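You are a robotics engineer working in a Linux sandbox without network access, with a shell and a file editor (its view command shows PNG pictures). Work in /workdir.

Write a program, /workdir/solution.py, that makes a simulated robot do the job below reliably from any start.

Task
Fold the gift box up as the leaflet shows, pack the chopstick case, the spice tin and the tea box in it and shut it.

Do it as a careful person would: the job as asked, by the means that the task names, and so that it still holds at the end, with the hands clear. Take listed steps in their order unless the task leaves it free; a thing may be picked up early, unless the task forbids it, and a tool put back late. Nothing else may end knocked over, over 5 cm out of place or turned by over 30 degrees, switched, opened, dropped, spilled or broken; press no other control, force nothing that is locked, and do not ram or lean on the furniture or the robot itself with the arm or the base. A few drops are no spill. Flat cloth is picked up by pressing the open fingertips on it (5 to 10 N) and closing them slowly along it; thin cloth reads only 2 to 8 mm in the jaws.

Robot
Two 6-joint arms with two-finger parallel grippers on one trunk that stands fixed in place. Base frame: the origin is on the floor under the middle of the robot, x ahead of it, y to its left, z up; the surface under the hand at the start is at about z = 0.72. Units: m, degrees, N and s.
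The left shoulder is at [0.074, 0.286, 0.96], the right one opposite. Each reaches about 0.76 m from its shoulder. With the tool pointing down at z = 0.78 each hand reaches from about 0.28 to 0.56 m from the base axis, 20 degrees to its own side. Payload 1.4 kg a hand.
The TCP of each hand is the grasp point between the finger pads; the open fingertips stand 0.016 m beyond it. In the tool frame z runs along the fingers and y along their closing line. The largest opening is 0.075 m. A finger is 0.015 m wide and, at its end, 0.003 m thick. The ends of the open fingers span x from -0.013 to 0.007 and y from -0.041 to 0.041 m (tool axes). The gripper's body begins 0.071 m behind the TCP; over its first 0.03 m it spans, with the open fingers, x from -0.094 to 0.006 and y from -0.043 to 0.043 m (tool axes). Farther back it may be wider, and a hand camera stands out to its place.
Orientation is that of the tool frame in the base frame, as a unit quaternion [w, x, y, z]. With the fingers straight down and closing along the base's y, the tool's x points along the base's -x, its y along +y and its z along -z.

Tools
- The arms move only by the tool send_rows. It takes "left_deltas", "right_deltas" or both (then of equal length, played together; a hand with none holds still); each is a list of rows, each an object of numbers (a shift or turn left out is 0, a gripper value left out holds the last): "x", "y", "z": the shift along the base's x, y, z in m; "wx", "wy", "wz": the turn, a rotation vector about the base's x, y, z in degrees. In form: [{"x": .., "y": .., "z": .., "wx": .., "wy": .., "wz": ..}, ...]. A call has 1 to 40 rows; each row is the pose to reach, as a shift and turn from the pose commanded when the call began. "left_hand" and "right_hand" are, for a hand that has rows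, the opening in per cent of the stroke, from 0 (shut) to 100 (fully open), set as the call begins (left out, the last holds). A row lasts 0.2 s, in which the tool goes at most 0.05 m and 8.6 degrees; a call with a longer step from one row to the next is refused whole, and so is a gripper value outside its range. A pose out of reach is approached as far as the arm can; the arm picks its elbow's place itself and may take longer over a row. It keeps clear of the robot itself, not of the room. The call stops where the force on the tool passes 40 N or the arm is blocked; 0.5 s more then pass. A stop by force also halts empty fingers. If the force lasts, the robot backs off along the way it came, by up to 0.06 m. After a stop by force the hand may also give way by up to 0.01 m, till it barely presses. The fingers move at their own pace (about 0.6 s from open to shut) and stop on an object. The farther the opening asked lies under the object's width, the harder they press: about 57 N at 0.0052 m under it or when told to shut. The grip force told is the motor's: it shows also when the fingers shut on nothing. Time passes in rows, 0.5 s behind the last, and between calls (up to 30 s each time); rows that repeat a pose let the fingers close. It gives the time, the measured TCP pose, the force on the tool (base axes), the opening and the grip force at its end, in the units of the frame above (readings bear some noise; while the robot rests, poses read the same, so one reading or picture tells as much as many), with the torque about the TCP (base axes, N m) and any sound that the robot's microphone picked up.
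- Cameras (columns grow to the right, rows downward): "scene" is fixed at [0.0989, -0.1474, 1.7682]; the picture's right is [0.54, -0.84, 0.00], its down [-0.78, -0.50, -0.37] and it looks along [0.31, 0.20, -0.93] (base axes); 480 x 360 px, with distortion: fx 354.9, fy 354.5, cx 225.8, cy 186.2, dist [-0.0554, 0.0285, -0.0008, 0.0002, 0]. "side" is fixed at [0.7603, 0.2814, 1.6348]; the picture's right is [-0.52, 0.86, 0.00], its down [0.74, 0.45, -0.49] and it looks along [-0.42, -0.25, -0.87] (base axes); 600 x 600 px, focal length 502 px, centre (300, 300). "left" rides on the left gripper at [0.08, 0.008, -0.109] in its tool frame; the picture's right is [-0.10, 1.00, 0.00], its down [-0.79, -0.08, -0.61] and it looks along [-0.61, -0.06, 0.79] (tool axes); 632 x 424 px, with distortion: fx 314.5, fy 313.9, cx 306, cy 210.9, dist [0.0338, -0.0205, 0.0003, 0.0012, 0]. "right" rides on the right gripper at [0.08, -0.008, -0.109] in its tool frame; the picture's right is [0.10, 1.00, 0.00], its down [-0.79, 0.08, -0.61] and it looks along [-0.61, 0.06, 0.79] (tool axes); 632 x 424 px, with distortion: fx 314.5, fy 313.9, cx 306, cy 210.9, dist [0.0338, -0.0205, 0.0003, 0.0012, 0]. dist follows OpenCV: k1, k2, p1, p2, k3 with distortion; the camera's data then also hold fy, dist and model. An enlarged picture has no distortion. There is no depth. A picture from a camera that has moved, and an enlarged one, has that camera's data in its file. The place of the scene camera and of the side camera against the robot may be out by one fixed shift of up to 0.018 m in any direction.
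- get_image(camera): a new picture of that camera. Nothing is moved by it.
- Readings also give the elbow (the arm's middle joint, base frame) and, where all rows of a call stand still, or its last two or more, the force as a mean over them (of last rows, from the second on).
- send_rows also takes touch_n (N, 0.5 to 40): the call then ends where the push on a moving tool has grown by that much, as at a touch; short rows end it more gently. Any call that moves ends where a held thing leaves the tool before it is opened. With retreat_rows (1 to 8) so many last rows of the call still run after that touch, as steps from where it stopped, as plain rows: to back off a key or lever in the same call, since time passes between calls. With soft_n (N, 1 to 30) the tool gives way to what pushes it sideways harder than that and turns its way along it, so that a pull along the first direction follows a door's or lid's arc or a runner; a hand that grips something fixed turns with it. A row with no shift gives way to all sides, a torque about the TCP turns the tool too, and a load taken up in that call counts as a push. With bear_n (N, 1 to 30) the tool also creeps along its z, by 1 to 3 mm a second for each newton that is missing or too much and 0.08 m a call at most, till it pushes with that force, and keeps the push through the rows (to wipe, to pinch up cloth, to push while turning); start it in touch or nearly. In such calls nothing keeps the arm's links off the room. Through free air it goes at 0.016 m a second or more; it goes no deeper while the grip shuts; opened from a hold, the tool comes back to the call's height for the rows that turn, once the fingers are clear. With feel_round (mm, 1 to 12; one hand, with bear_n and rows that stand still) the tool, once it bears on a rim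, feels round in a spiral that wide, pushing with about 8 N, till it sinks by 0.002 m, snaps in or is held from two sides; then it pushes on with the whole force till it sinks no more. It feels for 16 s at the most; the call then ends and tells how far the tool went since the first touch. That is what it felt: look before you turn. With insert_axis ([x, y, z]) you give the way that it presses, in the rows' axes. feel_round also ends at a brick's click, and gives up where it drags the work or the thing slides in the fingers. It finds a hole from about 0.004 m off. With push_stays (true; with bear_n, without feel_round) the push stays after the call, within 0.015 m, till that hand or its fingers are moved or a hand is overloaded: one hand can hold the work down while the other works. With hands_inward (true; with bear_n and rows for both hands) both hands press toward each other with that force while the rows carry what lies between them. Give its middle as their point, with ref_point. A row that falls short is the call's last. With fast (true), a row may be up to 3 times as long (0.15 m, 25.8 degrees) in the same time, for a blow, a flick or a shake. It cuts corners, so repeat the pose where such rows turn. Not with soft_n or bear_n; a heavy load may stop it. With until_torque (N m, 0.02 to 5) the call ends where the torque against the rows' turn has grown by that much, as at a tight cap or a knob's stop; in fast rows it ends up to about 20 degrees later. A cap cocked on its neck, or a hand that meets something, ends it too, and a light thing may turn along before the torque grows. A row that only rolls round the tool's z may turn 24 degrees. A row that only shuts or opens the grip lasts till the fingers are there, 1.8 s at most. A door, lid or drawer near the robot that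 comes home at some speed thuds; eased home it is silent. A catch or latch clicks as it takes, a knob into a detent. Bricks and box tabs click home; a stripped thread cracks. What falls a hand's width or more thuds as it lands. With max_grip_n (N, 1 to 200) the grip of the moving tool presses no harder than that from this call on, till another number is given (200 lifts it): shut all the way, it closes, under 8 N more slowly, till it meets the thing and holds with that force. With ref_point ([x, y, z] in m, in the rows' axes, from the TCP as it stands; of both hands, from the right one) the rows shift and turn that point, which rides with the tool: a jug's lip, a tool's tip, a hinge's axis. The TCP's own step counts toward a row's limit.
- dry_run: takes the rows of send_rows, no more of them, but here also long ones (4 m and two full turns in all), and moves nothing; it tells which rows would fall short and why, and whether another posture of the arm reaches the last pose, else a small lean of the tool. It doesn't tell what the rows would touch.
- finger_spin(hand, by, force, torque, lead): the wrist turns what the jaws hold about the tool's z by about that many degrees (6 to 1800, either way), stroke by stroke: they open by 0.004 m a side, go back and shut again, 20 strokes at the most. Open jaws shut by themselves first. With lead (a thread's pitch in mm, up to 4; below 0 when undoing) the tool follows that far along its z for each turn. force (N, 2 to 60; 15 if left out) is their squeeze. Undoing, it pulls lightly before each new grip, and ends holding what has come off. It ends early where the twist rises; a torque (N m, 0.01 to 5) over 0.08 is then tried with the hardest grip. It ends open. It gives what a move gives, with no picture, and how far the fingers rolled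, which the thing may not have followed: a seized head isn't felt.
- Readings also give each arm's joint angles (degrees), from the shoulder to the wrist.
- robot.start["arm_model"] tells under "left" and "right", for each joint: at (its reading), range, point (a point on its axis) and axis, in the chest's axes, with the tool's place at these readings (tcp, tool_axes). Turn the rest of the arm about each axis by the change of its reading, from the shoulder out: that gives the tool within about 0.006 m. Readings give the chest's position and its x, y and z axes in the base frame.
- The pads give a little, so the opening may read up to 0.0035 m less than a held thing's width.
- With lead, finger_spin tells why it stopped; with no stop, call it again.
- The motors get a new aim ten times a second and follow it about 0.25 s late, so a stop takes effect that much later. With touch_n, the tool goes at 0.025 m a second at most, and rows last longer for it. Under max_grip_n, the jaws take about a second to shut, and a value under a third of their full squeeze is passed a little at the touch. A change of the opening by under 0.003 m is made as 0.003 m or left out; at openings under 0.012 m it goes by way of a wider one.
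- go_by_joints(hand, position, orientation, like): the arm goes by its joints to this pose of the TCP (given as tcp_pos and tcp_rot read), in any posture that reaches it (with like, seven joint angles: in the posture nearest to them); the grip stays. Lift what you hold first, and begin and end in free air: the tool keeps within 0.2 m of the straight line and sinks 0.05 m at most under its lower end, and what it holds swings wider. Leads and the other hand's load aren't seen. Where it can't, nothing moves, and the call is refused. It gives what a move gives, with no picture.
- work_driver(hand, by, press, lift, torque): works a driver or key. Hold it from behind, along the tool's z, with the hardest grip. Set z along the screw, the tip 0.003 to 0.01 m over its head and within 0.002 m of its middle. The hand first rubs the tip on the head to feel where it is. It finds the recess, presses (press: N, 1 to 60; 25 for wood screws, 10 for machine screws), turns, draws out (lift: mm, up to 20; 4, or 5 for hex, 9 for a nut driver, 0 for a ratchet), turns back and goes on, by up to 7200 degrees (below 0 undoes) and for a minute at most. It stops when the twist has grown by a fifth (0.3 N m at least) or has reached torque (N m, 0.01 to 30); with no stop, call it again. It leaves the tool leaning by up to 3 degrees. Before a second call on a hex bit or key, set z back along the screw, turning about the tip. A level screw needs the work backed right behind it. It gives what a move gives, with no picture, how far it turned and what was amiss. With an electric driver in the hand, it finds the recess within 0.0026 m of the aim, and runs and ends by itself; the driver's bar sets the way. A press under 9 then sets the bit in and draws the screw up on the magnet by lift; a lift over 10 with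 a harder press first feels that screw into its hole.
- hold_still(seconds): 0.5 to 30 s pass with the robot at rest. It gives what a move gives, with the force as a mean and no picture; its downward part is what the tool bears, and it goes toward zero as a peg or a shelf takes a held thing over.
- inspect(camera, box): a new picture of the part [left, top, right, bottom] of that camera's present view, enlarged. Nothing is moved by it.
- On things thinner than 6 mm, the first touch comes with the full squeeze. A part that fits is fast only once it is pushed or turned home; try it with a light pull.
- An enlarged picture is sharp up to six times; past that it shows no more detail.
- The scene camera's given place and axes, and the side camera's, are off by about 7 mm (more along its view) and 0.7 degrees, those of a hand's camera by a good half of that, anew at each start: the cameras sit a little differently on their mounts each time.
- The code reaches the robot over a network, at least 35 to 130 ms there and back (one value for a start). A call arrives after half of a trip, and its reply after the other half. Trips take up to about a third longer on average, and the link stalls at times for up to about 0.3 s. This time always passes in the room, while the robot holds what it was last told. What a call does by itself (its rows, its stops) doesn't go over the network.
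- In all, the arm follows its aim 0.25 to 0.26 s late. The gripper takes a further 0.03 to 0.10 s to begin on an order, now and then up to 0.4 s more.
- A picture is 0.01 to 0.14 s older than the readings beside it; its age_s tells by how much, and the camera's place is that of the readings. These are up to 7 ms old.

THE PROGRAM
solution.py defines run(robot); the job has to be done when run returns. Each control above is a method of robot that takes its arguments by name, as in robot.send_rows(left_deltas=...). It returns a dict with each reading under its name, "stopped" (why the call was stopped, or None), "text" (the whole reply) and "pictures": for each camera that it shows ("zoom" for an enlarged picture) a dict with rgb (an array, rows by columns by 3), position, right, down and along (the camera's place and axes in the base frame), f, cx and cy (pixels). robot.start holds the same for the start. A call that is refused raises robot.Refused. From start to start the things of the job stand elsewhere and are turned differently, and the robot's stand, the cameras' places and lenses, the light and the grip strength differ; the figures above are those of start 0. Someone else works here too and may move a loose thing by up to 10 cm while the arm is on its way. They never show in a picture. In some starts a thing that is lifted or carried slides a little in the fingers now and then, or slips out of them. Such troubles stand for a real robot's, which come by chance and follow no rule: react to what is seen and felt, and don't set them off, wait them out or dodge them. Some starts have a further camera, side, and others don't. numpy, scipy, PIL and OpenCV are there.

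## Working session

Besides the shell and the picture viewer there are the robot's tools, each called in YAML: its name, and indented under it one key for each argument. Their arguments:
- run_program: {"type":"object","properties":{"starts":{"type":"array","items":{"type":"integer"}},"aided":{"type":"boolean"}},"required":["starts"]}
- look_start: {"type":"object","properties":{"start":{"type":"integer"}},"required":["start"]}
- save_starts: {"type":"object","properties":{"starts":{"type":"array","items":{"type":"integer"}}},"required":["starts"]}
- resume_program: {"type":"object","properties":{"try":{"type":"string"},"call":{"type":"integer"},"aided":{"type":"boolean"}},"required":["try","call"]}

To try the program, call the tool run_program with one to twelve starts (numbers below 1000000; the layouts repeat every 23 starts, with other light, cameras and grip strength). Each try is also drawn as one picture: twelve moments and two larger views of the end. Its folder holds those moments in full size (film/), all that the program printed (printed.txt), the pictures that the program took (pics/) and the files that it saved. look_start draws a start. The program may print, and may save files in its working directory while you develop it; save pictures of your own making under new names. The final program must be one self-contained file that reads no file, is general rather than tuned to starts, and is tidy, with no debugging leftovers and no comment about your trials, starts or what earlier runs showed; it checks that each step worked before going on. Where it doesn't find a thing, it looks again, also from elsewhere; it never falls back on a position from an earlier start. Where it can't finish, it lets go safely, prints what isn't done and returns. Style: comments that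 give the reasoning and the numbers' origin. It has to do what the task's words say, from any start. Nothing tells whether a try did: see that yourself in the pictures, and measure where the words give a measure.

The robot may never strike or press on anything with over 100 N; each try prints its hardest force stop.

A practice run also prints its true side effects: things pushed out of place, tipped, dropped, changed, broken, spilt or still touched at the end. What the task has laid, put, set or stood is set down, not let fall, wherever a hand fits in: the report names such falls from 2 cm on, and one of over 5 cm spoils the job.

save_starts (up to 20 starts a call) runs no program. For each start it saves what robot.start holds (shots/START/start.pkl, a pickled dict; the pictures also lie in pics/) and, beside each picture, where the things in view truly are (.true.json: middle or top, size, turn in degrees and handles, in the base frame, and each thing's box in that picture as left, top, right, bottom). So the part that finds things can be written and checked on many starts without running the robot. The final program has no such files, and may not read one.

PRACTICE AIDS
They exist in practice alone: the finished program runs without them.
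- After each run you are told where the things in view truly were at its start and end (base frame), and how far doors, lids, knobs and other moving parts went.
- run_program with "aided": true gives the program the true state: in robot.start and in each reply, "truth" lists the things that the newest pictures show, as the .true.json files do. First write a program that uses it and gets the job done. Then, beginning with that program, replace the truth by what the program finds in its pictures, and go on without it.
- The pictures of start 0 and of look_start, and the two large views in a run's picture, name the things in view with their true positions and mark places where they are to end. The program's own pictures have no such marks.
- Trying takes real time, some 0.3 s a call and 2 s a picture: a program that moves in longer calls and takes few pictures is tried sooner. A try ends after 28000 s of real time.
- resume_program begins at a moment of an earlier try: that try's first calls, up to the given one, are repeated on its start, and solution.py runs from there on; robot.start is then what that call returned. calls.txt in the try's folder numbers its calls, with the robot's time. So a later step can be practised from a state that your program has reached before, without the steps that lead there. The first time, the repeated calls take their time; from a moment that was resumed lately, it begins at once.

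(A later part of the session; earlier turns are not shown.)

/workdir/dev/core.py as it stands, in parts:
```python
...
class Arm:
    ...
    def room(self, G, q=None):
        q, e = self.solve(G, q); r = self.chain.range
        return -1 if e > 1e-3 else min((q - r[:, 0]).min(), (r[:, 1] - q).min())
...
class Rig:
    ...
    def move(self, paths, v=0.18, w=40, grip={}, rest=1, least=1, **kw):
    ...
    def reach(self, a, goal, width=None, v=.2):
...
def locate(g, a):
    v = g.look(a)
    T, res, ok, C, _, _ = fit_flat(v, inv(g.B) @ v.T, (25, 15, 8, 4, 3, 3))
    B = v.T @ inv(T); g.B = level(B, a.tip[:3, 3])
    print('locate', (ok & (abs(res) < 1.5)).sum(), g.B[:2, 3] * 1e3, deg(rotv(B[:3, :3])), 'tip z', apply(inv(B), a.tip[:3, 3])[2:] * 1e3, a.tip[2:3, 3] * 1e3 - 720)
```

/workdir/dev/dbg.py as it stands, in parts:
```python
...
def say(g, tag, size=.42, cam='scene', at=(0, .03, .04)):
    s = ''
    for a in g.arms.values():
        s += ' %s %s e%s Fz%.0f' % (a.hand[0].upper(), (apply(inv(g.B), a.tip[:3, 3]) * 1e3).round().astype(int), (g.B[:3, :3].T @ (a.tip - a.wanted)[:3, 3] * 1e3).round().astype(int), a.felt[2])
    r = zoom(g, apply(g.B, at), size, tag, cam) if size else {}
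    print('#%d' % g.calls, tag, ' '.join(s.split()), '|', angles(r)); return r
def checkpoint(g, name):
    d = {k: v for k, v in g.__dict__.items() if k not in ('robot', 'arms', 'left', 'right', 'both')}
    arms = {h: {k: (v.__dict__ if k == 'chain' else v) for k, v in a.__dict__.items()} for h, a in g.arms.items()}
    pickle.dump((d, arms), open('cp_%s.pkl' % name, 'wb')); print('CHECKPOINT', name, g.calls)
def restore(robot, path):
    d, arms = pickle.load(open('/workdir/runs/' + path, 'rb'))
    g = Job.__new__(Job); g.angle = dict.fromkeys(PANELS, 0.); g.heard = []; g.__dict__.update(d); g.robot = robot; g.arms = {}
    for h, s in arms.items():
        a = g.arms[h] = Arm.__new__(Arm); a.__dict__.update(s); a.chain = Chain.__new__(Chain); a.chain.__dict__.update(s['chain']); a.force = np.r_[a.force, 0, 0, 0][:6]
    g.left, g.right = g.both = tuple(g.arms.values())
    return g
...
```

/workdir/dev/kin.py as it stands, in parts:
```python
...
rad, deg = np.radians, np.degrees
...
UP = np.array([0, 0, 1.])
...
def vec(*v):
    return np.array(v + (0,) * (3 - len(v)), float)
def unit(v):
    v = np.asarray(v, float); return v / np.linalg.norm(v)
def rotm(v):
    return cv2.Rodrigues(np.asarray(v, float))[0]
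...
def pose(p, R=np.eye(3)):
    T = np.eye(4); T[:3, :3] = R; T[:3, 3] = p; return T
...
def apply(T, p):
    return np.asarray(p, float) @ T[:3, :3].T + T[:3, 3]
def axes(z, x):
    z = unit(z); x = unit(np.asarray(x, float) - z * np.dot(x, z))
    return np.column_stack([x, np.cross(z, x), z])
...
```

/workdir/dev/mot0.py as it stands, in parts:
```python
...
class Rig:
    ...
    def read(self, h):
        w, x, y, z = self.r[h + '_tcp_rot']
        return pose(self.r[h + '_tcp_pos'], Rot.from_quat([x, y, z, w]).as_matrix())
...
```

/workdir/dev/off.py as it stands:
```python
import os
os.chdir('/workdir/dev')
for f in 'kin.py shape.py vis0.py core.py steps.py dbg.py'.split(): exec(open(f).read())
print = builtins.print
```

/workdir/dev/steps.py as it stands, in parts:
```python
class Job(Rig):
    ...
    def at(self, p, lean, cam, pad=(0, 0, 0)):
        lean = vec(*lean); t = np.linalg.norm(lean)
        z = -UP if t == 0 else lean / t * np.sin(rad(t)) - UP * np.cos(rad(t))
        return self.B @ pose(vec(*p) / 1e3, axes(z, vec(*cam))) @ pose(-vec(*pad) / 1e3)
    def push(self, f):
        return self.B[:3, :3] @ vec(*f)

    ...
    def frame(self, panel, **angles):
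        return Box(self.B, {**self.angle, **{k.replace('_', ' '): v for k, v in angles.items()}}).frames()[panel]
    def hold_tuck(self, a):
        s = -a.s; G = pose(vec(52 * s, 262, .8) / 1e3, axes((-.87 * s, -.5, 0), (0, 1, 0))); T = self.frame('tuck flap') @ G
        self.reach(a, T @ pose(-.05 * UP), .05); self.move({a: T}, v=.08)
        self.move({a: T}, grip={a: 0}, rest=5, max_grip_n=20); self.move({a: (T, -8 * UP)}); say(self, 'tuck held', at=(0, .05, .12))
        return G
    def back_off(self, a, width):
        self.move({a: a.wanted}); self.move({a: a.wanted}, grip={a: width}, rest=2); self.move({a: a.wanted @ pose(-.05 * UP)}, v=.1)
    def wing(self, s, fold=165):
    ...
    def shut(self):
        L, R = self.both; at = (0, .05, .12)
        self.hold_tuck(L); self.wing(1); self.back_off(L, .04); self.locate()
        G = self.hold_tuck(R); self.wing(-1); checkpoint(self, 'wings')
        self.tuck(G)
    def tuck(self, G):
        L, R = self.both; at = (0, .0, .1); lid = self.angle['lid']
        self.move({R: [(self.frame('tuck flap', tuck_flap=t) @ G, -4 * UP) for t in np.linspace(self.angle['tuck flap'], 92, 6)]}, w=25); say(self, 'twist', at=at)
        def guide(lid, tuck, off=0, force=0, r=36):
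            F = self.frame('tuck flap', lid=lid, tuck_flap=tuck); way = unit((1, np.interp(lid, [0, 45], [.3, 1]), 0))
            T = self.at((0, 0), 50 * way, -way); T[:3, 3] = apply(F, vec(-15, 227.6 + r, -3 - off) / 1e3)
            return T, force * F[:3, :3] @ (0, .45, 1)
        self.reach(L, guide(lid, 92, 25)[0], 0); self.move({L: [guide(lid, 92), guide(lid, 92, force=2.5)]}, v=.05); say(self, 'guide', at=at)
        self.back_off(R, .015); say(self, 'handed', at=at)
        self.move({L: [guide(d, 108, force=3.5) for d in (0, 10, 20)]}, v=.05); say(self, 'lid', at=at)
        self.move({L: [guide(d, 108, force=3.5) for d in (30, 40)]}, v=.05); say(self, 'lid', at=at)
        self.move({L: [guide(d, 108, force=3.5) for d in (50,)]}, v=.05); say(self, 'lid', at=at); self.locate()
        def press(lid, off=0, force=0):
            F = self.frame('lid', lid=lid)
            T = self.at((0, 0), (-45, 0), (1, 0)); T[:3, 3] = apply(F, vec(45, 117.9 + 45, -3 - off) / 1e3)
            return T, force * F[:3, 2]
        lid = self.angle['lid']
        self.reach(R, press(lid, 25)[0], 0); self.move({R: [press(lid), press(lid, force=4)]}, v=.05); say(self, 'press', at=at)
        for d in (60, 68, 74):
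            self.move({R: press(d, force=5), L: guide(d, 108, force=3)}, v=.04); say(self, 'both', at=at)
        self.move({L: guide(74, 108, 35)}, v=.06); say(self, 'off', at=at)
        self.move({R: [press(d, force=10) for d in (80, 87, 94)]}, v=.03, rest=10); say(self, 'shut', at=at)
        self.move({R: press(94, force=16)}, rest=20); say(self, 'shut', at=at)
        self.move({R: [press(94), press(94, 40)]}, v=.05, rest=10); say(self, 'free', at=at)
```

View /workdir/dev/t.png

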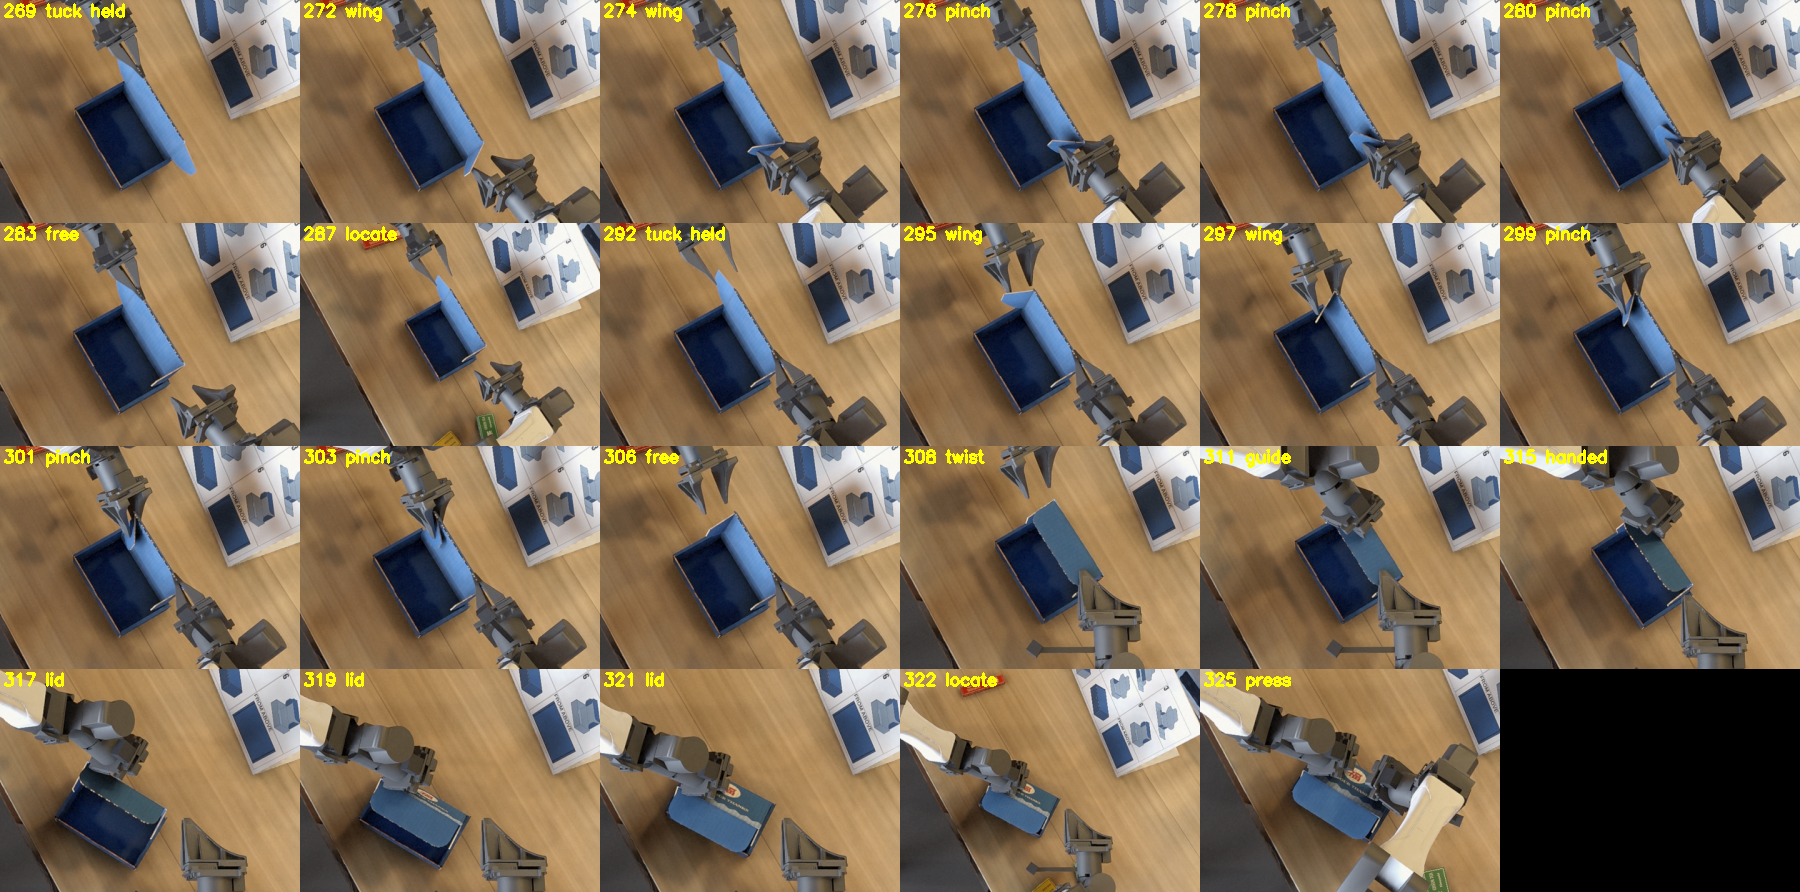

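```bash
cd /workdir/dev; python3 - <<'E'
s=open('steps.py').read()
s=s.replace("guide(lid, 92, force=2.5)]","guide(lid, 96, force=4)]")
s=s.replace("self.back_off(R, .015); say(self, 'handed', at=at)","self.move({R: R.wanted}); self.move({R: pose(.008 * UP) @ R.wanted}, grip={R: .03}, rest=2); say(self, 'open', at=at); self.move({R: pose(self.push((.05, 0, 0))) @ R.wanted}, v=.1); say(self, 'handed', at=at)")
s=s.replace("return T, force * F[:3, :3] @ (0, .45, 1)","return T, force * F[:3, :3] @ (0, np.interp(lid, [-5, 10], [0, .45]), 1)")
s=s.replace("self.hold_tuck(R); self.wing(-1); checkpoint(self, 'wings')\n        self.tuck(G)\n    def tuck(self, G):\n","self.hold_tuck(R); self.wing(-1); checkpoint(self, 'wings')\n        self.tuck()\n    def tuck(self):\n        s = 1; G = pose(vec(52 * s, 262, .8) / 1e3, axes((-.87 * s, -.5, 0), (0, 1, 0)))\n")
open('steps.py','w').write(s)
E
cat > e7.py <<'E'
Job.locate = true_locate
@guarded
def run(robot):
    g = restore(robot, '061_start4/cp_wings.pkl')
    g.tuck()
E
./b
```

```text
(no output)
```

resume_program:
  try: "061_start4"
  call: 306
  aided: true

```text
start 4: the program ran to its end; ended at 513 s after 21 calls; force stops 0; side effects: none; picture: runs/062_start4/film.png
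truly, at the start (base frame, m): gift box middle [0.332, 0.069, 0.721], turned -90.0 degrees; chopstick case middle [0.431, 0.337, 0.728], turned 170.0 degrees; gift box inside top [0.336, 0.069, 0.722], turned -90.0 degrees; spice tin middle [0.288, -0.252, 0.729], turned 9.0 degrees; tea box middle [0.471, -0.228, 0.729], turned 17.0 degrees; gift box right inner wall middle [0.332, -0.119, 0.721], turned to 0.0 degrees (shut 90.0, open 0.0); gift box right wall top middle [0.332, -0.087, 0.721], turned to 0.0 degrees (shut 90.0, open 0.0); gift box right outer wall middle [0.332, -0.053, 0.721], turned to -0.0 degrees (shut 90.0, open 0.0); gift box left outer wall middle [0.333, 0.191, 0.721], turned to -0.0 degrees (shut 90.0, open 0.0); gift box left back ear middle [0.418, 0.182, 0.721], turned to 0.0 degrees (shut 90.0, open 0.0); gift box back wall middle [0.419, 0.068, 0.721], turned to -0.0 degrees (shut 90.0, open 0.0); gift box right front ear middle [0.247, -0.044, 0.721], turned to -0.0 degrees (shut 90.0, open 0.0); gift box left wall top middle [0.333, 0.224, 0.721], turned to 0.0 degrees (shut 90.0, open 0.0); gift box right back ear middle [0.417, -0.045, 0.721], turned to 0.0 degrees (shut 90.0, open 0.0); gift box left front ear middle [0.247, 0.182, 0.721], turned to -0.0 degrees (shut 90.0, open 0.0); gift box front wall middle [0.246, 0.069, 0.721], turned to 0.0 degrees (shut 90.0, open 0.0)
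truly, at the end (base frame, m): gift box middle [0.262, -0.074, 0.721], turned -26.0 degrees; chopstick case middle [0.431, 0.337, 0.728], turned 170.0 degrees; gift box inside top [0.263, -0.07, 0.722], turned -26.0 degrees; spice tin middle [0.288, -0.252, 0.729], turned 9.0 degrees; tea box middle [0.407, -0.271, 0.729], turned 72.0 degrees; gift box right lid wing middle [0.341, -0.101, 0.824], turned to 88.1 degrees (shut 90.0, open 0.0); gift box lid middle [0.275, -0.045, 0.833], turned to 23.4 degrees (shut 90.0, open 0.0); gift box right wall top middle [0.342, -0.112, 0.783], turned to 87.8 degrees (shut 90.0, open 0.0); gift box right back ear middle [0.355, -0.085, 0.75], turned to 89.5 degrees (shut 90.0, open 0.0); gift box back wall middle [0.286, -0.024, 0.752], turned to 91.2 degrees (shut 90.0, open 0.0); gift box right outer wall middle [0.344, -0.113, 0.752], turned to 89.6 degrees (shut 90.0, open 0.0); gift box right inner wall middle [0.339, -0.111, 0.753], turned to 91.5 degrees (shut 90.0, open 0.0); gift box left lid wing middle [0.192, -0.029, 0.824], turned to 91.6 degrees (shut 90.0, open 0.0); gift box tuck flap middle [0.254, -0.09, 0.89], turned to 50.1 degrees (shut 90.0, open 0.0); gift box left wall top middle [0.182, -0.035, 0.783], turned to 88.3 degrees (shut 90.0, open 0.0); gift box left inner wall middle [0.184, -0.036, 0.753], turned to 91.9 degrees (shut 90.0, open 0.0)
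truly, parts that move: gift box right inner wall turns from 90 (shut) to 0 (open) degrees: 0 at the start, 0 to 91.5 on the way, 91.5 at the end; gift box right wall top turns from 90 (shut) to 0 (open) degrees: 0 at the start, 0 to 87.8 on the way, 87.8 at the end; gift box right outer wall turns from 90 (shut) to 0 (open) degrees: -0 at the start, -0 to 89.6 on the way, 89.6 at the end; gift box left outer wall turns from 90 (shut) to 0 (open) degrees: -0 at the start, -0 to 89.6 on the way, 89.6 at the end; gift box left back ear turns from 90 (shut) to 0 (open) degrees: 0 at the start, 0 to 89.5 on the way, 89.5 at the end; gift box back wall turns from 90 (shut) to 0 (open) degrees: -0 at the start, -0 to 91.2 on the way, 91.2 at the end; gift box right front ear turns from 90 (shut) to 0 (open) degrees: -0 at the start, -0 to -0 on the way, -0 at the end; gift box left wall top turns from 90 (shut) to 0 (open) degrees: 0 at the start, 0 to 88.4 on the way, 88.3 at the end
```

```bash
cd /workdir; dev/l; python3 dev/sheet.py 062 6 260
```

```text
062_start4
#308 twist L [-117 51 123] e[-1 2 -1] Fz1 R [53 35 173] e[1 -4 -2] Fz5 | llw=92 lid=-4 rlw=90 tf=88 | box 408 -9 -89
#311 guide L [-15 43 177] e[0 6 0] Fz6 R [53 35 172] e[1 -3 -3] Fz5 | bw=90 llw=92 lid=-4 rlw=90 tf=89 | box 408 -9 -89
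#314 open L [-15 44 176] e[0 7 -1] Fz6 R [52 37 185] e[0 -1 1] Fz-4 | bw=90 llw=92 lid=6 rlw=92 tf=85 | box 408 -9 -89 tilt 3
#316 handed L [-16 43 174] e[-1 6 -3] Fz5 R [103 37 182] e[1 -1 -1] Fz-5 | bw=90 llw=92 lid=4 rlw=83 tf=51 | box 403 -12 -86
#318 lid L [-26 -19 129] e[-11 -6 -17] Fz-1 R [102 36 182] e[1 -2 -1] Fz-4 | bw=91 llw=92 lid=4 rlw=83 tf=50 | box 324 -22 -69
#320 lid L [-17 -36 117] e[-2 4 1] Fz6 R [102 36 182] e[1 -2 -1] Fz-5 | bw=91 fw=89 llw=92 lid=24 rlw=83 tf=61 | box 330 -25 -67
#322 lid L [-19 -39 101] e[-4 8 1] Fz5 R [102 36 182] e[1 -2 -1] Fz-4 | bw=91 fw=89 llw=92 lid=40 rlw=88 tf=52 | box 350 -14 -63
#323 locate bw=91 fw=89 llw=92 lid=40 rlw=88 tf=52 | box 350 -14 -63
#326 press L [-13 33 97] e[-2 10 -2] Fz3 R [47 19 94] e[2 -9 -5] Fz1 | bw=91 llw=92 lid=42 rlw=88 tf=50 | box 342 -18 -67
   ! 327 ["left hand out of reach, approached as far as the arm can: row 9 (row 9: the arm would meet the robot's body; short by 0.007 m and 3.0 degrees)"]
[('run', 711), ('run', 719), ('tuck', 648), ('move', 299), ('play', 323)] Failed('short')
```

View /workdir/dev/t.png

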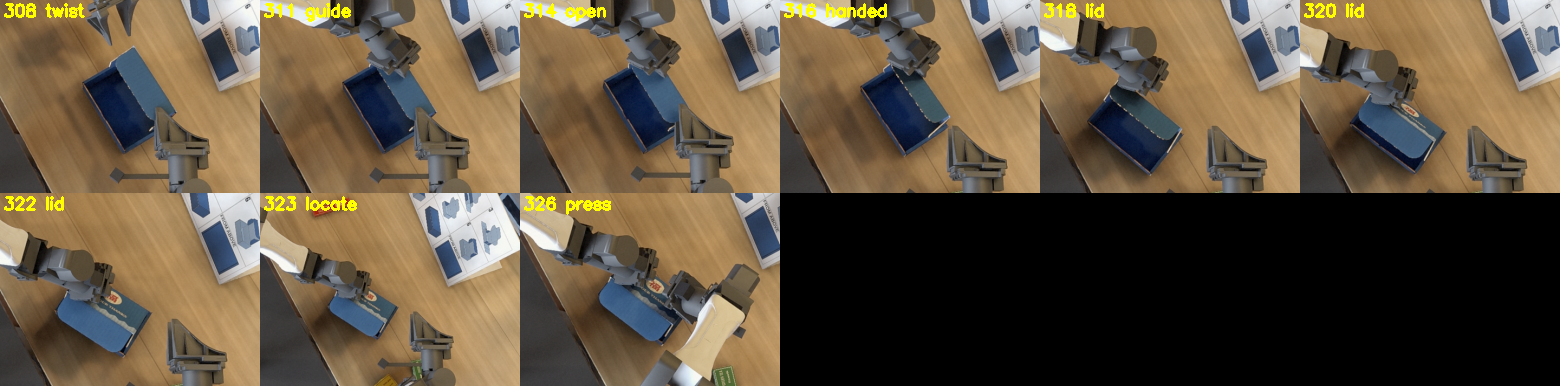

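```bash
cd /workdir/dev; python3 - <<'E'
s=open('steps.py').read()
s=s.replace("G = pose(vec(52 * s, 262, .8) / 1e3, axes((-.87 * s, -.5, 0), (0, 1, 0))); T","G = self.tuck_grip(s); T")
s=s.replace("    def hold_tuck(self, a):","    def tuck_grip(self, s):\n        return pose(vec(58 * s, 264, .8) / 1e3, axes((-s, -1, 0), (0, 1, 0)))\n    def hold_tuck(self, a):")
a=s.index("    def tuck(self):")
s=s[:a]+'''    def tuck(self):
        L, R = self.both; at = (0, .0, .1); lid = -13; G = self.tuck_grip(1)
        self.move({R: [(self.frame('tuck flap', lid=d, tuck_flap=t) @ G, -4 * UP) for d, t in np.linspace((self.angle['lid'], self.angle['tuck flap']), (lid, 104), 6)]}, w=25); say(self, 'twist', at=at)
        def guide(lid, tuck, off=0, force=0, drag=0, r=38):
            F = self.frame('tuck flap', lid=lid, tuck_flap=tuck); way = unit((1, np.interp(lid, [0, 45], [.3, 1]), 0))
            T = self.at((0, 0), 50 * way, -way); T[:3, 3] = apply(F, vec(-5, 227.6 + r, -2 - off) / 1e3)
            return T @ pose((-.003, 0, 0)), force * F[:3, :3] @ (0, drag, 1)
        self.reach(L, guide(lid, 100, 25)[0], 0); self.move({L: [guide(lid, 100), guide(lid, 102, force=3.5)], R: R.wanted}, v=.05); say(self, 'guide', at=at)
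        self.move({R: pose(.003 * UP) @ R.tip}, grip={R: .008}, rest=2); say(self, 'open', at=at); self.move({R: pose(self.push((.05, 0, 0))) @ R.wanted}, v=.1); say(self, 'handed', at=at)
        self.move({L: [guide(-6, 110, force=3.5), guide(5, 110, force=3.5, drag=.3), guide(15, 110, force=3.5, drag=.45)]}, v=.05); say(self, 'lid', at=at)
        self.move({L: [guide(d, 110, force=3.5, drag=.45) for d in (25, 35)]}, v=.05); say(self, 'lid', at=at); self.locate()
        def press(lid, off=0, force=0):
            F = self.frame('lid', lid=lid); way = unit((-1, -.3, 0))
            T = self.at((0, 0), 45 * way, -way); T[:3, 3] = apply(F, vec(40, 117.9 + 55, -3 - off) / 1e3)
            return T, force * F[:3, 2]
        lid = self.angle['lid']
        self.reach(R, press(lid, 25)[0], 0); self.move({R: [press(lid), press(lid, force=2)]}, v=.05); say(self, 'press', at=at)
        for d in (45, 55, 64, 72):
            self.move({R: press(d, force=4), L: guide(d, 110, force=3)}, v=.04); say(self, 'both', at=at)
        self.move({L: guide(72, 108, 35)}, v=.06); say(self, 'off', at=at)
        self.move({R: [press(d, force=8) for d in (80, 87, 94)]}, v=.03, rest=10); say(self, 'shut', at=at)
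        self.move({R: press(94, force=14)}, rest=20); say(self, 'shut', at=at)
        self.move({R: [press(94), press(94, 40)]}, v=.05, rest=10); say(self, 'free', at=at)
'''
open('steps.py','w').write(s)
E
cat > e7.py <<'E'
Job.locate = true_locate
@guarded
def run(robot):
    g = restore(robot, '061_start4/cp_wings.pkl')
    g.back_off(g.right, .04); g.locate(); g.hold_tuck(g.right)
    g.tuck()
E
./b
```

```text
(no output)
```

resume_program:
  try: "061_start4"
  call: 306
  aided: true

```text
start 4: the program ran to its end; ended at 496 s after 9 calls; force stops 0; side effects: gift box flap is still touched; picture: runs/063_start4/film.png
truly, at the start (base frame, m): gift box middle [0.332, 0.069, 0.721], turned -90.0 degrees; chopstick case middle [0.431, 0.337, 0.728], turned 170.0 degrees; gift box inside top [0.336, 0.069, 0.722], turned -90.0 degrees; spice tin middle [0.288, -0.252, 0.729], turned 9.0 degrees; tea box middle [0.471, -0.228, 0.729], turned 17.0 degrees; gift box right inner wall middle [0.332, -0.119, 0.721], turned to 0.0 degrees (shut 90.0, open 0.0); gift box right wall top middle [0.332, -0.087, 0.721], turned to 0.0 degrees (shut 90.0, open 0.0); gift box right outer wall middle [0.332, -0.053, 0.721], turned to -0.0 degrees (shut 90.0, open 0.0); gift box left outer wall middle [0.333, 0.191, 0.721], turned to -0.0 degrees (shut 90.0, open 0.0); gift box left back ear middle [0.418, 0.182, 0.721], turned to 0.0 degrees (shut 90.0, open 0.0); gift box back wall middle [0.419, 0.068, 0.721], turned to -0.0 degrees (shut 90.0, open 0.0); gift box right front ear middle [0.247, -0.044, 0.721], turned to -0.0 degrees (shut 90.0, open 0.0); gift box left wall top middle [0.333, 0.224, 0.721], turned to 0.0 degrees (shut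 90.0, open 0.0); gift box right back ear middle [0.417, -0.045, 0.721], turned to 0.0 degrees (shut 90.0, open 0.0); gift box left front ear middle [0.247, 0.182, 0.721], turned to -0.0 degrees (shut 90.0, open 0.0); gift box front wall middle [0.246, 0.069, 0.721], turned to 0.0 degrees (shut 90.0, open 0.0)
truly, at the end (base frame, m): gift box middle [0.411, -0.004, 0.721], turned -90.0 degrees; chopstick case middle [0.431, 0.337, 0.728], turned 170.0 degrees; gift box inside top [0.415, -0.004, 0.722], turned -90.0 degrees; spice tin middle [0.288, -0.252, 0.729], turned 9.0 degrees; tea box middle [0.407, -0.271, 0.729], turned 72.0 degrees; gift box left lid wing middle [0.455, 0.077, 0.842], turned to 91.7 degrees (shut 90.0, open 0.0); gift box tuck flap middle [0.478, -0.005, 0.917], turned to 28.4 degrees (shut 90.0, open 0.0); gift box left wall top middle [0.412, 0.085, 0.783], turned to 88.3 degrees (shut 90.0, open 0.0); gift box right lid wing middle [0.454, -0.087, 0.842], turned to 90.1 degrees (shut 90.0, open 0.0); gift box left back ear middle [0.443, 0.084, 0.75], turned to 89.5 degrees (shut 90.0, open 0.0); gift box left outer wall middle [0.412, 0.087, 0.752], turned to 89.6 degrees (shut 90.0, open 0.0); gift box left inner wall middle [0.412, 0.082, 0.753], turned to 91.9 degrees (shut 90.0, open 0.0); gift box lid middle [0.477, -0.005, 0.837], turned to -11.0 degrees (shut 90.0, open 0.0); gift box left front ear middle [0.38, 0.085, 0.751], turned to 89.5 degrees (shut 90.0, open 0.0); gift box back wall middle [0.467, -0.005, 0.752], turned to 90.4 degrees (shut 90.0, open 0.0); gift box right wall top middle [0.411, -0.093, 0.783], turned to 87.8 degrees (shut 90.0, open 0.0)
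truly, parts that move: gift box right inner wall turns from 90 (shut) to 0 (open) degrees: 0 at the start, 0 to 0 on the way, 0 at the end; gift box right wall top turns from 90 (shut) to 0 (open) degrees: 0 at the start, 0 to 87.8 on the way, 87.8 at the end; gift box right outer wall turns from 90 (shut) to 0 (open) degrees: -0 at the start, -0 to -0 on the way, -0 at the end; gift box left outer wall turns from 90 (shut) to 0 (open) degrees: -0 at the start, -0 to 89.6 on the way, 89.6 at the end; gift box left back ear turns from 90 (shut) to 0 (open) degrees: 0 at the start, 0 to 89.5 on the way, 89.5 at the end; gift box back wall turns from 90 (shut) to 0 (open) degrees: -0 at the start, -0 to 90.4 on the way, 90.4 at the end; gift box right front ear turns from 90 (shut) to 0 (open) degrees: -0 at the start, -0 to -0 on the way, -0 at the end; gift box left wall top turns from 90 (shut) to 0 (open) degrees: 0 at the start, 0 to 88.3 on the way, 88.3 at the end
```

```bash
cd /workdir; dev/l; python3 dev/sheet.py 063 6 260 316-400
```

```text
063_start4
#310 locate bw=90 llw=92 lid=-8 rlw=90 tf=23 | box 412 -5 -90
#315 tuck held L [-114 50 123] e[-1 1 -1] Fz1 R [59 64 202] e[1 5 -5] Fz7 | bw=90 llw=92 lid=-11 rlw=90 tf=28 | box 411 -4 -90
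[('run', 711), ('run', 720), ('tuck', 632), ('move', 293)] RuntimeError(('unreachable', 'right', 14, np.float64(0.012880558423739452), array([15.6,  37.5, 145.2, -88.7,  60.7,  85.2])))Traceback (most recent call last):
  File "/workdir/dev/sheet.py", line 18, in <module>
    ims=[];L=[l for l in L if ok(l)];H=int(W*max(l['pic']['rgb'].shape[0]/l['pic']['rgb'].shape[1] for l in L))
                                             ~~~^^^^^^^^^^^^^^^^^^^^^^^^^^^^^^^^^^^^^^^^^^^^^^^^^^^^^^^^^^^^^^
ValueError: max() iterable argument is empty
```

View /workdir/dev/t.png

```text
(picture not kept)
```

```bash
cd /workdir/dev; cat > /tmp/a.py <<'E'
exec(open('/workdir/dev/off.py').read()); g=restore(None,'061_start4/cp_wings.pkl')
a=g.right; a.cal=a.GUESS.copy()
for bx,by,yaw in ((.38,0,-90),(.41,0,-90),(.44,0,-90),(.41,.05,-90),(.41,0,-75),(.41,0,-105),(.41,-.05,-90)):
    g.B=pose((bx,by,.72),rotm((0,0,rad(yaw)))); o=[]
    for lean in (45,55,65,75,85):
        G=pose(vec(60,266,.8)/1e3,axes((-np.sin(rad(lean)),-np.cos(rad(lean)),0),(0,1,0)))
        ok=[t for t in range(10,140,2) if a.room(g.frame('tuck flap',lid=-6,tuck_flap=t)@G)>2]
        o.append((lean,ok[:1]+ok[-1:]))
    print(bx,by,yaw,o)
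E
python3 /tmp/a.py
```

```text
0.38 0 -90 [(45, [10, 82]), (55, [10, 82]), (65, [10, 86]), (75, [16, 88]), (85, [56, 96])]
0.41 0 -90 [(45, [10, 84]), (55, [10, 86]), (65, [10, 90]), (75, [10, 94]), (85, [54, 106])]
0.44 0 -90 [(45, [10, 88]), (55, [10, 90]), (65, [10, 94]), (75, [10, 102]), (85, [54, 118])]
0.41 0.05 -90 [(45, [10, 86]), (55, [10, 88]), (65, [30, 92]), (75, [46, 98]), (85, [64, 118])]
0.41 0 -75 [(45, [10, 92]), (55, [10, 94]), (65, [10, 98]), (75, [10, 100]), (85, [])]
0.41 0 -105 [(45, [50, 80]), (55, [48, 78]), (65, [50, 78]), (75, [58, 78]), (85, [66, 72])]
0.41 -0.05 -90 [(45, [10, 84]), (55, [10, 86]), (65, [10, 90]), (75, [10, 94]), (85, [10, 100])]
```

```bash
cd /workdir/dev; python3 - <<'E'
s=open('steps.py').read()
s=s.replace("lid = -13; G","lid = -10; G").replace("(lid, 104), 6)","(lid, 88), 6)").replace("guide(lid, 100, 25)","guide(lid, 86, 25)").replace("[guide(lid, 100), guide(lid, 102, force=3.5)]","[guide(lid, 86), guide(lid, 88, force=3.5, drag=-.3)]")
s=s.replace("        self.move({L: [guide(-6, 110, force=3.5), guide(5,","        self.move({L: guide(-6, 110, force=4)}, v=.05); say(self, 'fold', at=at)\n        self.move({L: [guide(5,")
open('steps.py','w').write(s)
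E
./b
```

```text
(no output)
```

resume_program:
  try: "061_start4"
  call: 306
  aided: true

```text
start 4: the program ran to its end; ended at 513 s after 25 calls; force stops 0; side effects: gift box flap is still touched; picture: runs/064_start4/film.png
truly, at the start (base frame, m): gift box middle [0.332, 0.069, 0.721], turned -90.0 degrees; chopstick case middle [0.431, 0.337, 0.728], turned 170.0 degrees; gift box inside top [0.336, 0.069, 0.722], turned -90.0 degrees; spice tin middle [0.288, -0.252, 0.729], turned 9.0 degrees; tea box middle [0.471, -0.228, 0.729], turned 17.0 degrees; gift box right inner wall middle [0.332, -0.119, 0.721], turned to 0.0 degrees (shut 90.0, open 0.0); gift box right wall top middle [0.332, -0.087, 0.721], turned to 0.0 degrees (shut 90.0, open 0.0); gift box right outer wall middle [0.332, -0.053, 0.721], turned to -0.0 degrees (shut 90.0, open 0.0); gift box left outer wall middle [0.333, 0.191, 0.721], turned to -0.0 degrees (shut 90.0, open 0.0); gift box left back ear middle [0.418, 0.182, 0.721], turned to 0.0 degrees (shut 90.0, open 0.0); gift box back wall middle [0.419, 0.068, 0.721], turned to -0.0 degrees (shut 90.0, open 0.0); gift box right front ear middle [0.247, -0.044, 0.721], turned to -0.0 degrees (shut 90.0, open 0.0); gift box left wall top middle [0.333, 0.224, 0.721], turned to 0.0 degrees (shut 90.0, open 0.0); gift box right back ear middle [0.417, -0.045, 0.721], turned to 0.0 degrees (shut 90.0, open 0.0); gift box left front ear middle [0.247, 0.182, 0.721], turned to -0.0 degrees (shut 90.0, open 0.0); gift box front wall middle [0.246, 0.069, 0.721], turned to 0.0 degrees (shut 90.0, open 0.0)
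truly, at the end (base frame, m): gift box middle [0.367, -0.076, 0.721], turned -53.0 degrees; chopstick case middle [0.431, 0.337, 0.728], turned 170.0 degrees; gift box inside top [0.37, -0.074, 0.722], turned -53.0 degrees; spice tin middle [0.288, -0.252, 0.729], turned 9.0 degrees; gift box left lid wing middle [0.338, 0.004, 0.836], turned to 91.6 degrees (shut 90.0, open 0.0); gift box right lid wing middle [0.436, -0.128, 0.836], turned to 90.0 degrees (shut 90.0, open 0.0); gift box lid middle [0.405, -0.048, 0.838], turned to 6.1 degrees (shut 90.0, open 0.0); gift box tuck flap middle [0.378, -0.067, 0.902], turned to 60.9 degrees (shut 90.0, open 0.0); gift box left wall top middle [0.314, -0.005, 0.783], turned to 88.2 degrees (shut 90.0, open 0.0); gift box left inner wall middle [0.315, -0.007, 0.753], turned to 91.9 degrees (shut 90.0, open 0.0); gift box left outer wall middle [0.313, -0.003, 0.752], turned to 89.6 degrees (shut 90.0, open 0.0); gift box right wall top middle [0.42, -0.147, 0.783], turned to 87.8 degrees (shut 90.0, open 0.0); gift box back wall middle [0.411, -0.043, 0.753], turned to 91.1 degrees (shut 90.0, open 0.0); gift box right inner wall middle [0.418, -0.145, 0.753], turned to 91.5 degrees (shut 90.0, open 0.0); gift box right outer wall middle [0.422, -0.149, 0.752], turned to 89.6 degrees (shut 90.0, open 0.0); gift box right front ear middle [0.395, -0.166, 0.751], turned to 89.5 degrees (shut 90.0, open 0.0)
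truly, parts that move: gift box right inner wall turns from 90 (shut) to 0 (open) degrees: 0 at the start, 0 to 91.5 on the way, 91.5 at the end; gift box right wall top turns from 90 (shut) to 0 (open) degrees: 0 at the start, 0 to 87.8 on the way, 87.8 at the end; gift box right outer wall turns from 90 (shut) to 0 (open) degrees: -0 at the start, -0 to 89.6 on the way, 89.6 at the end; gift box left outer wall turns from 90 (shut) to 0 (open) degrees: -0 at the start, -0 to 89.6 on the way, 89.6 at the end; gift box left back ear turns from 90 (shut) to 0 (open) degrees: 0 at the start, 0 to 89.5 on the way, 89.5 at the end; gift box back wall turns from 90 (shut) to 0 (open) degrees: -0 at the start, -0 to 91.2 on the way, 91.1 at the end; gift box right front ear turns from 90 (shut) to 0 (open) degrees: -0 at the start, -0 to 89.5 on the way, 89.5 at the end; gift box left wall top turns from 90 (shut) to 0 (open) degrees: 0 at the start, 0 to 88.3 on the way, 88.2 at the end
```

```bash
cd /workdir; dev/l; python3 dev/sheet.py 064 6 260 316-400
```

```text
064_start4
#310 locate bw=90 llw=92 lid=-8 rlw=90 tf=23 | box 412 -5 -90
#315 tuck held L [-114 50 123] e[-1 1 -1] Fz1 R [62 56 191] e[4 -4 -16] Fz6 | bw=91 llw=92 lid=-4 rlw=90 tf=18 | box 412 -4 -90
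#317 twist L [-114 50 123] e[-1 1 -1] Fz1 R [62 36 173] e[4 0 -5] Fz7 | llw=92 lid=-3 rlw=90 tf=84 | box 404 -6 -90 tilt 2
#320 guide L [-7 41 179] e[-4 6 -5] Fz4 R [61 35 175] e[3 0 -3] Fz1 | bw=91 llw=92 lid=-4 rlw=90 tf=84 | box 404 -6 -90 tilt 1
#322 open L [-9 40 171] e[-6 5 -12] Fz3 R [62 33 173] e[1 -2 -4] Fz-4 | bw=91 llw=92 lid=7 rlw=90 tf=59 | box 407 -8 -88
#324 handed L [-10 38 168] e[-7 3 -15] Fz1 R [113 34 176] e[2 0 -2] Fz0 | llw=92 lid=5 rlw=90 tf=59 | box 402 -56 -86
#326 fold L [-15 26 148] e[-12 -1 -19] Fz2 R [112 33 175] e[1 -2 -2] Fz-4 | bw=91 llw=92 lid=7 rlw=90 tf=59 | box 397 -59 -78
#328 lid L [-15 -12 133] e[-12 -5 -17] Fz0 R [112 33 175] e[1 -2 -2] Fz-4 | bw=91 llw=92 lid=6 rlw=90 tf=60 | box 375 -70 -62
#330 lid L [-14 -30 115] e[-11 2 -9] Fz-1 R [112 33 175] e[1 -2 -2] Fz0 | bw=91 llw=92 lid=6 rlw=90 tf=61 | box 367 -76 -53
#331 locate bw=91 llw=92 lid=6 rlw=90 tf=61 | box 367 -76 -53
[('run', 712), ('run', 721), ('tuck', 647), ('reach', 337)] Failed('the right hand cannot reach')
```

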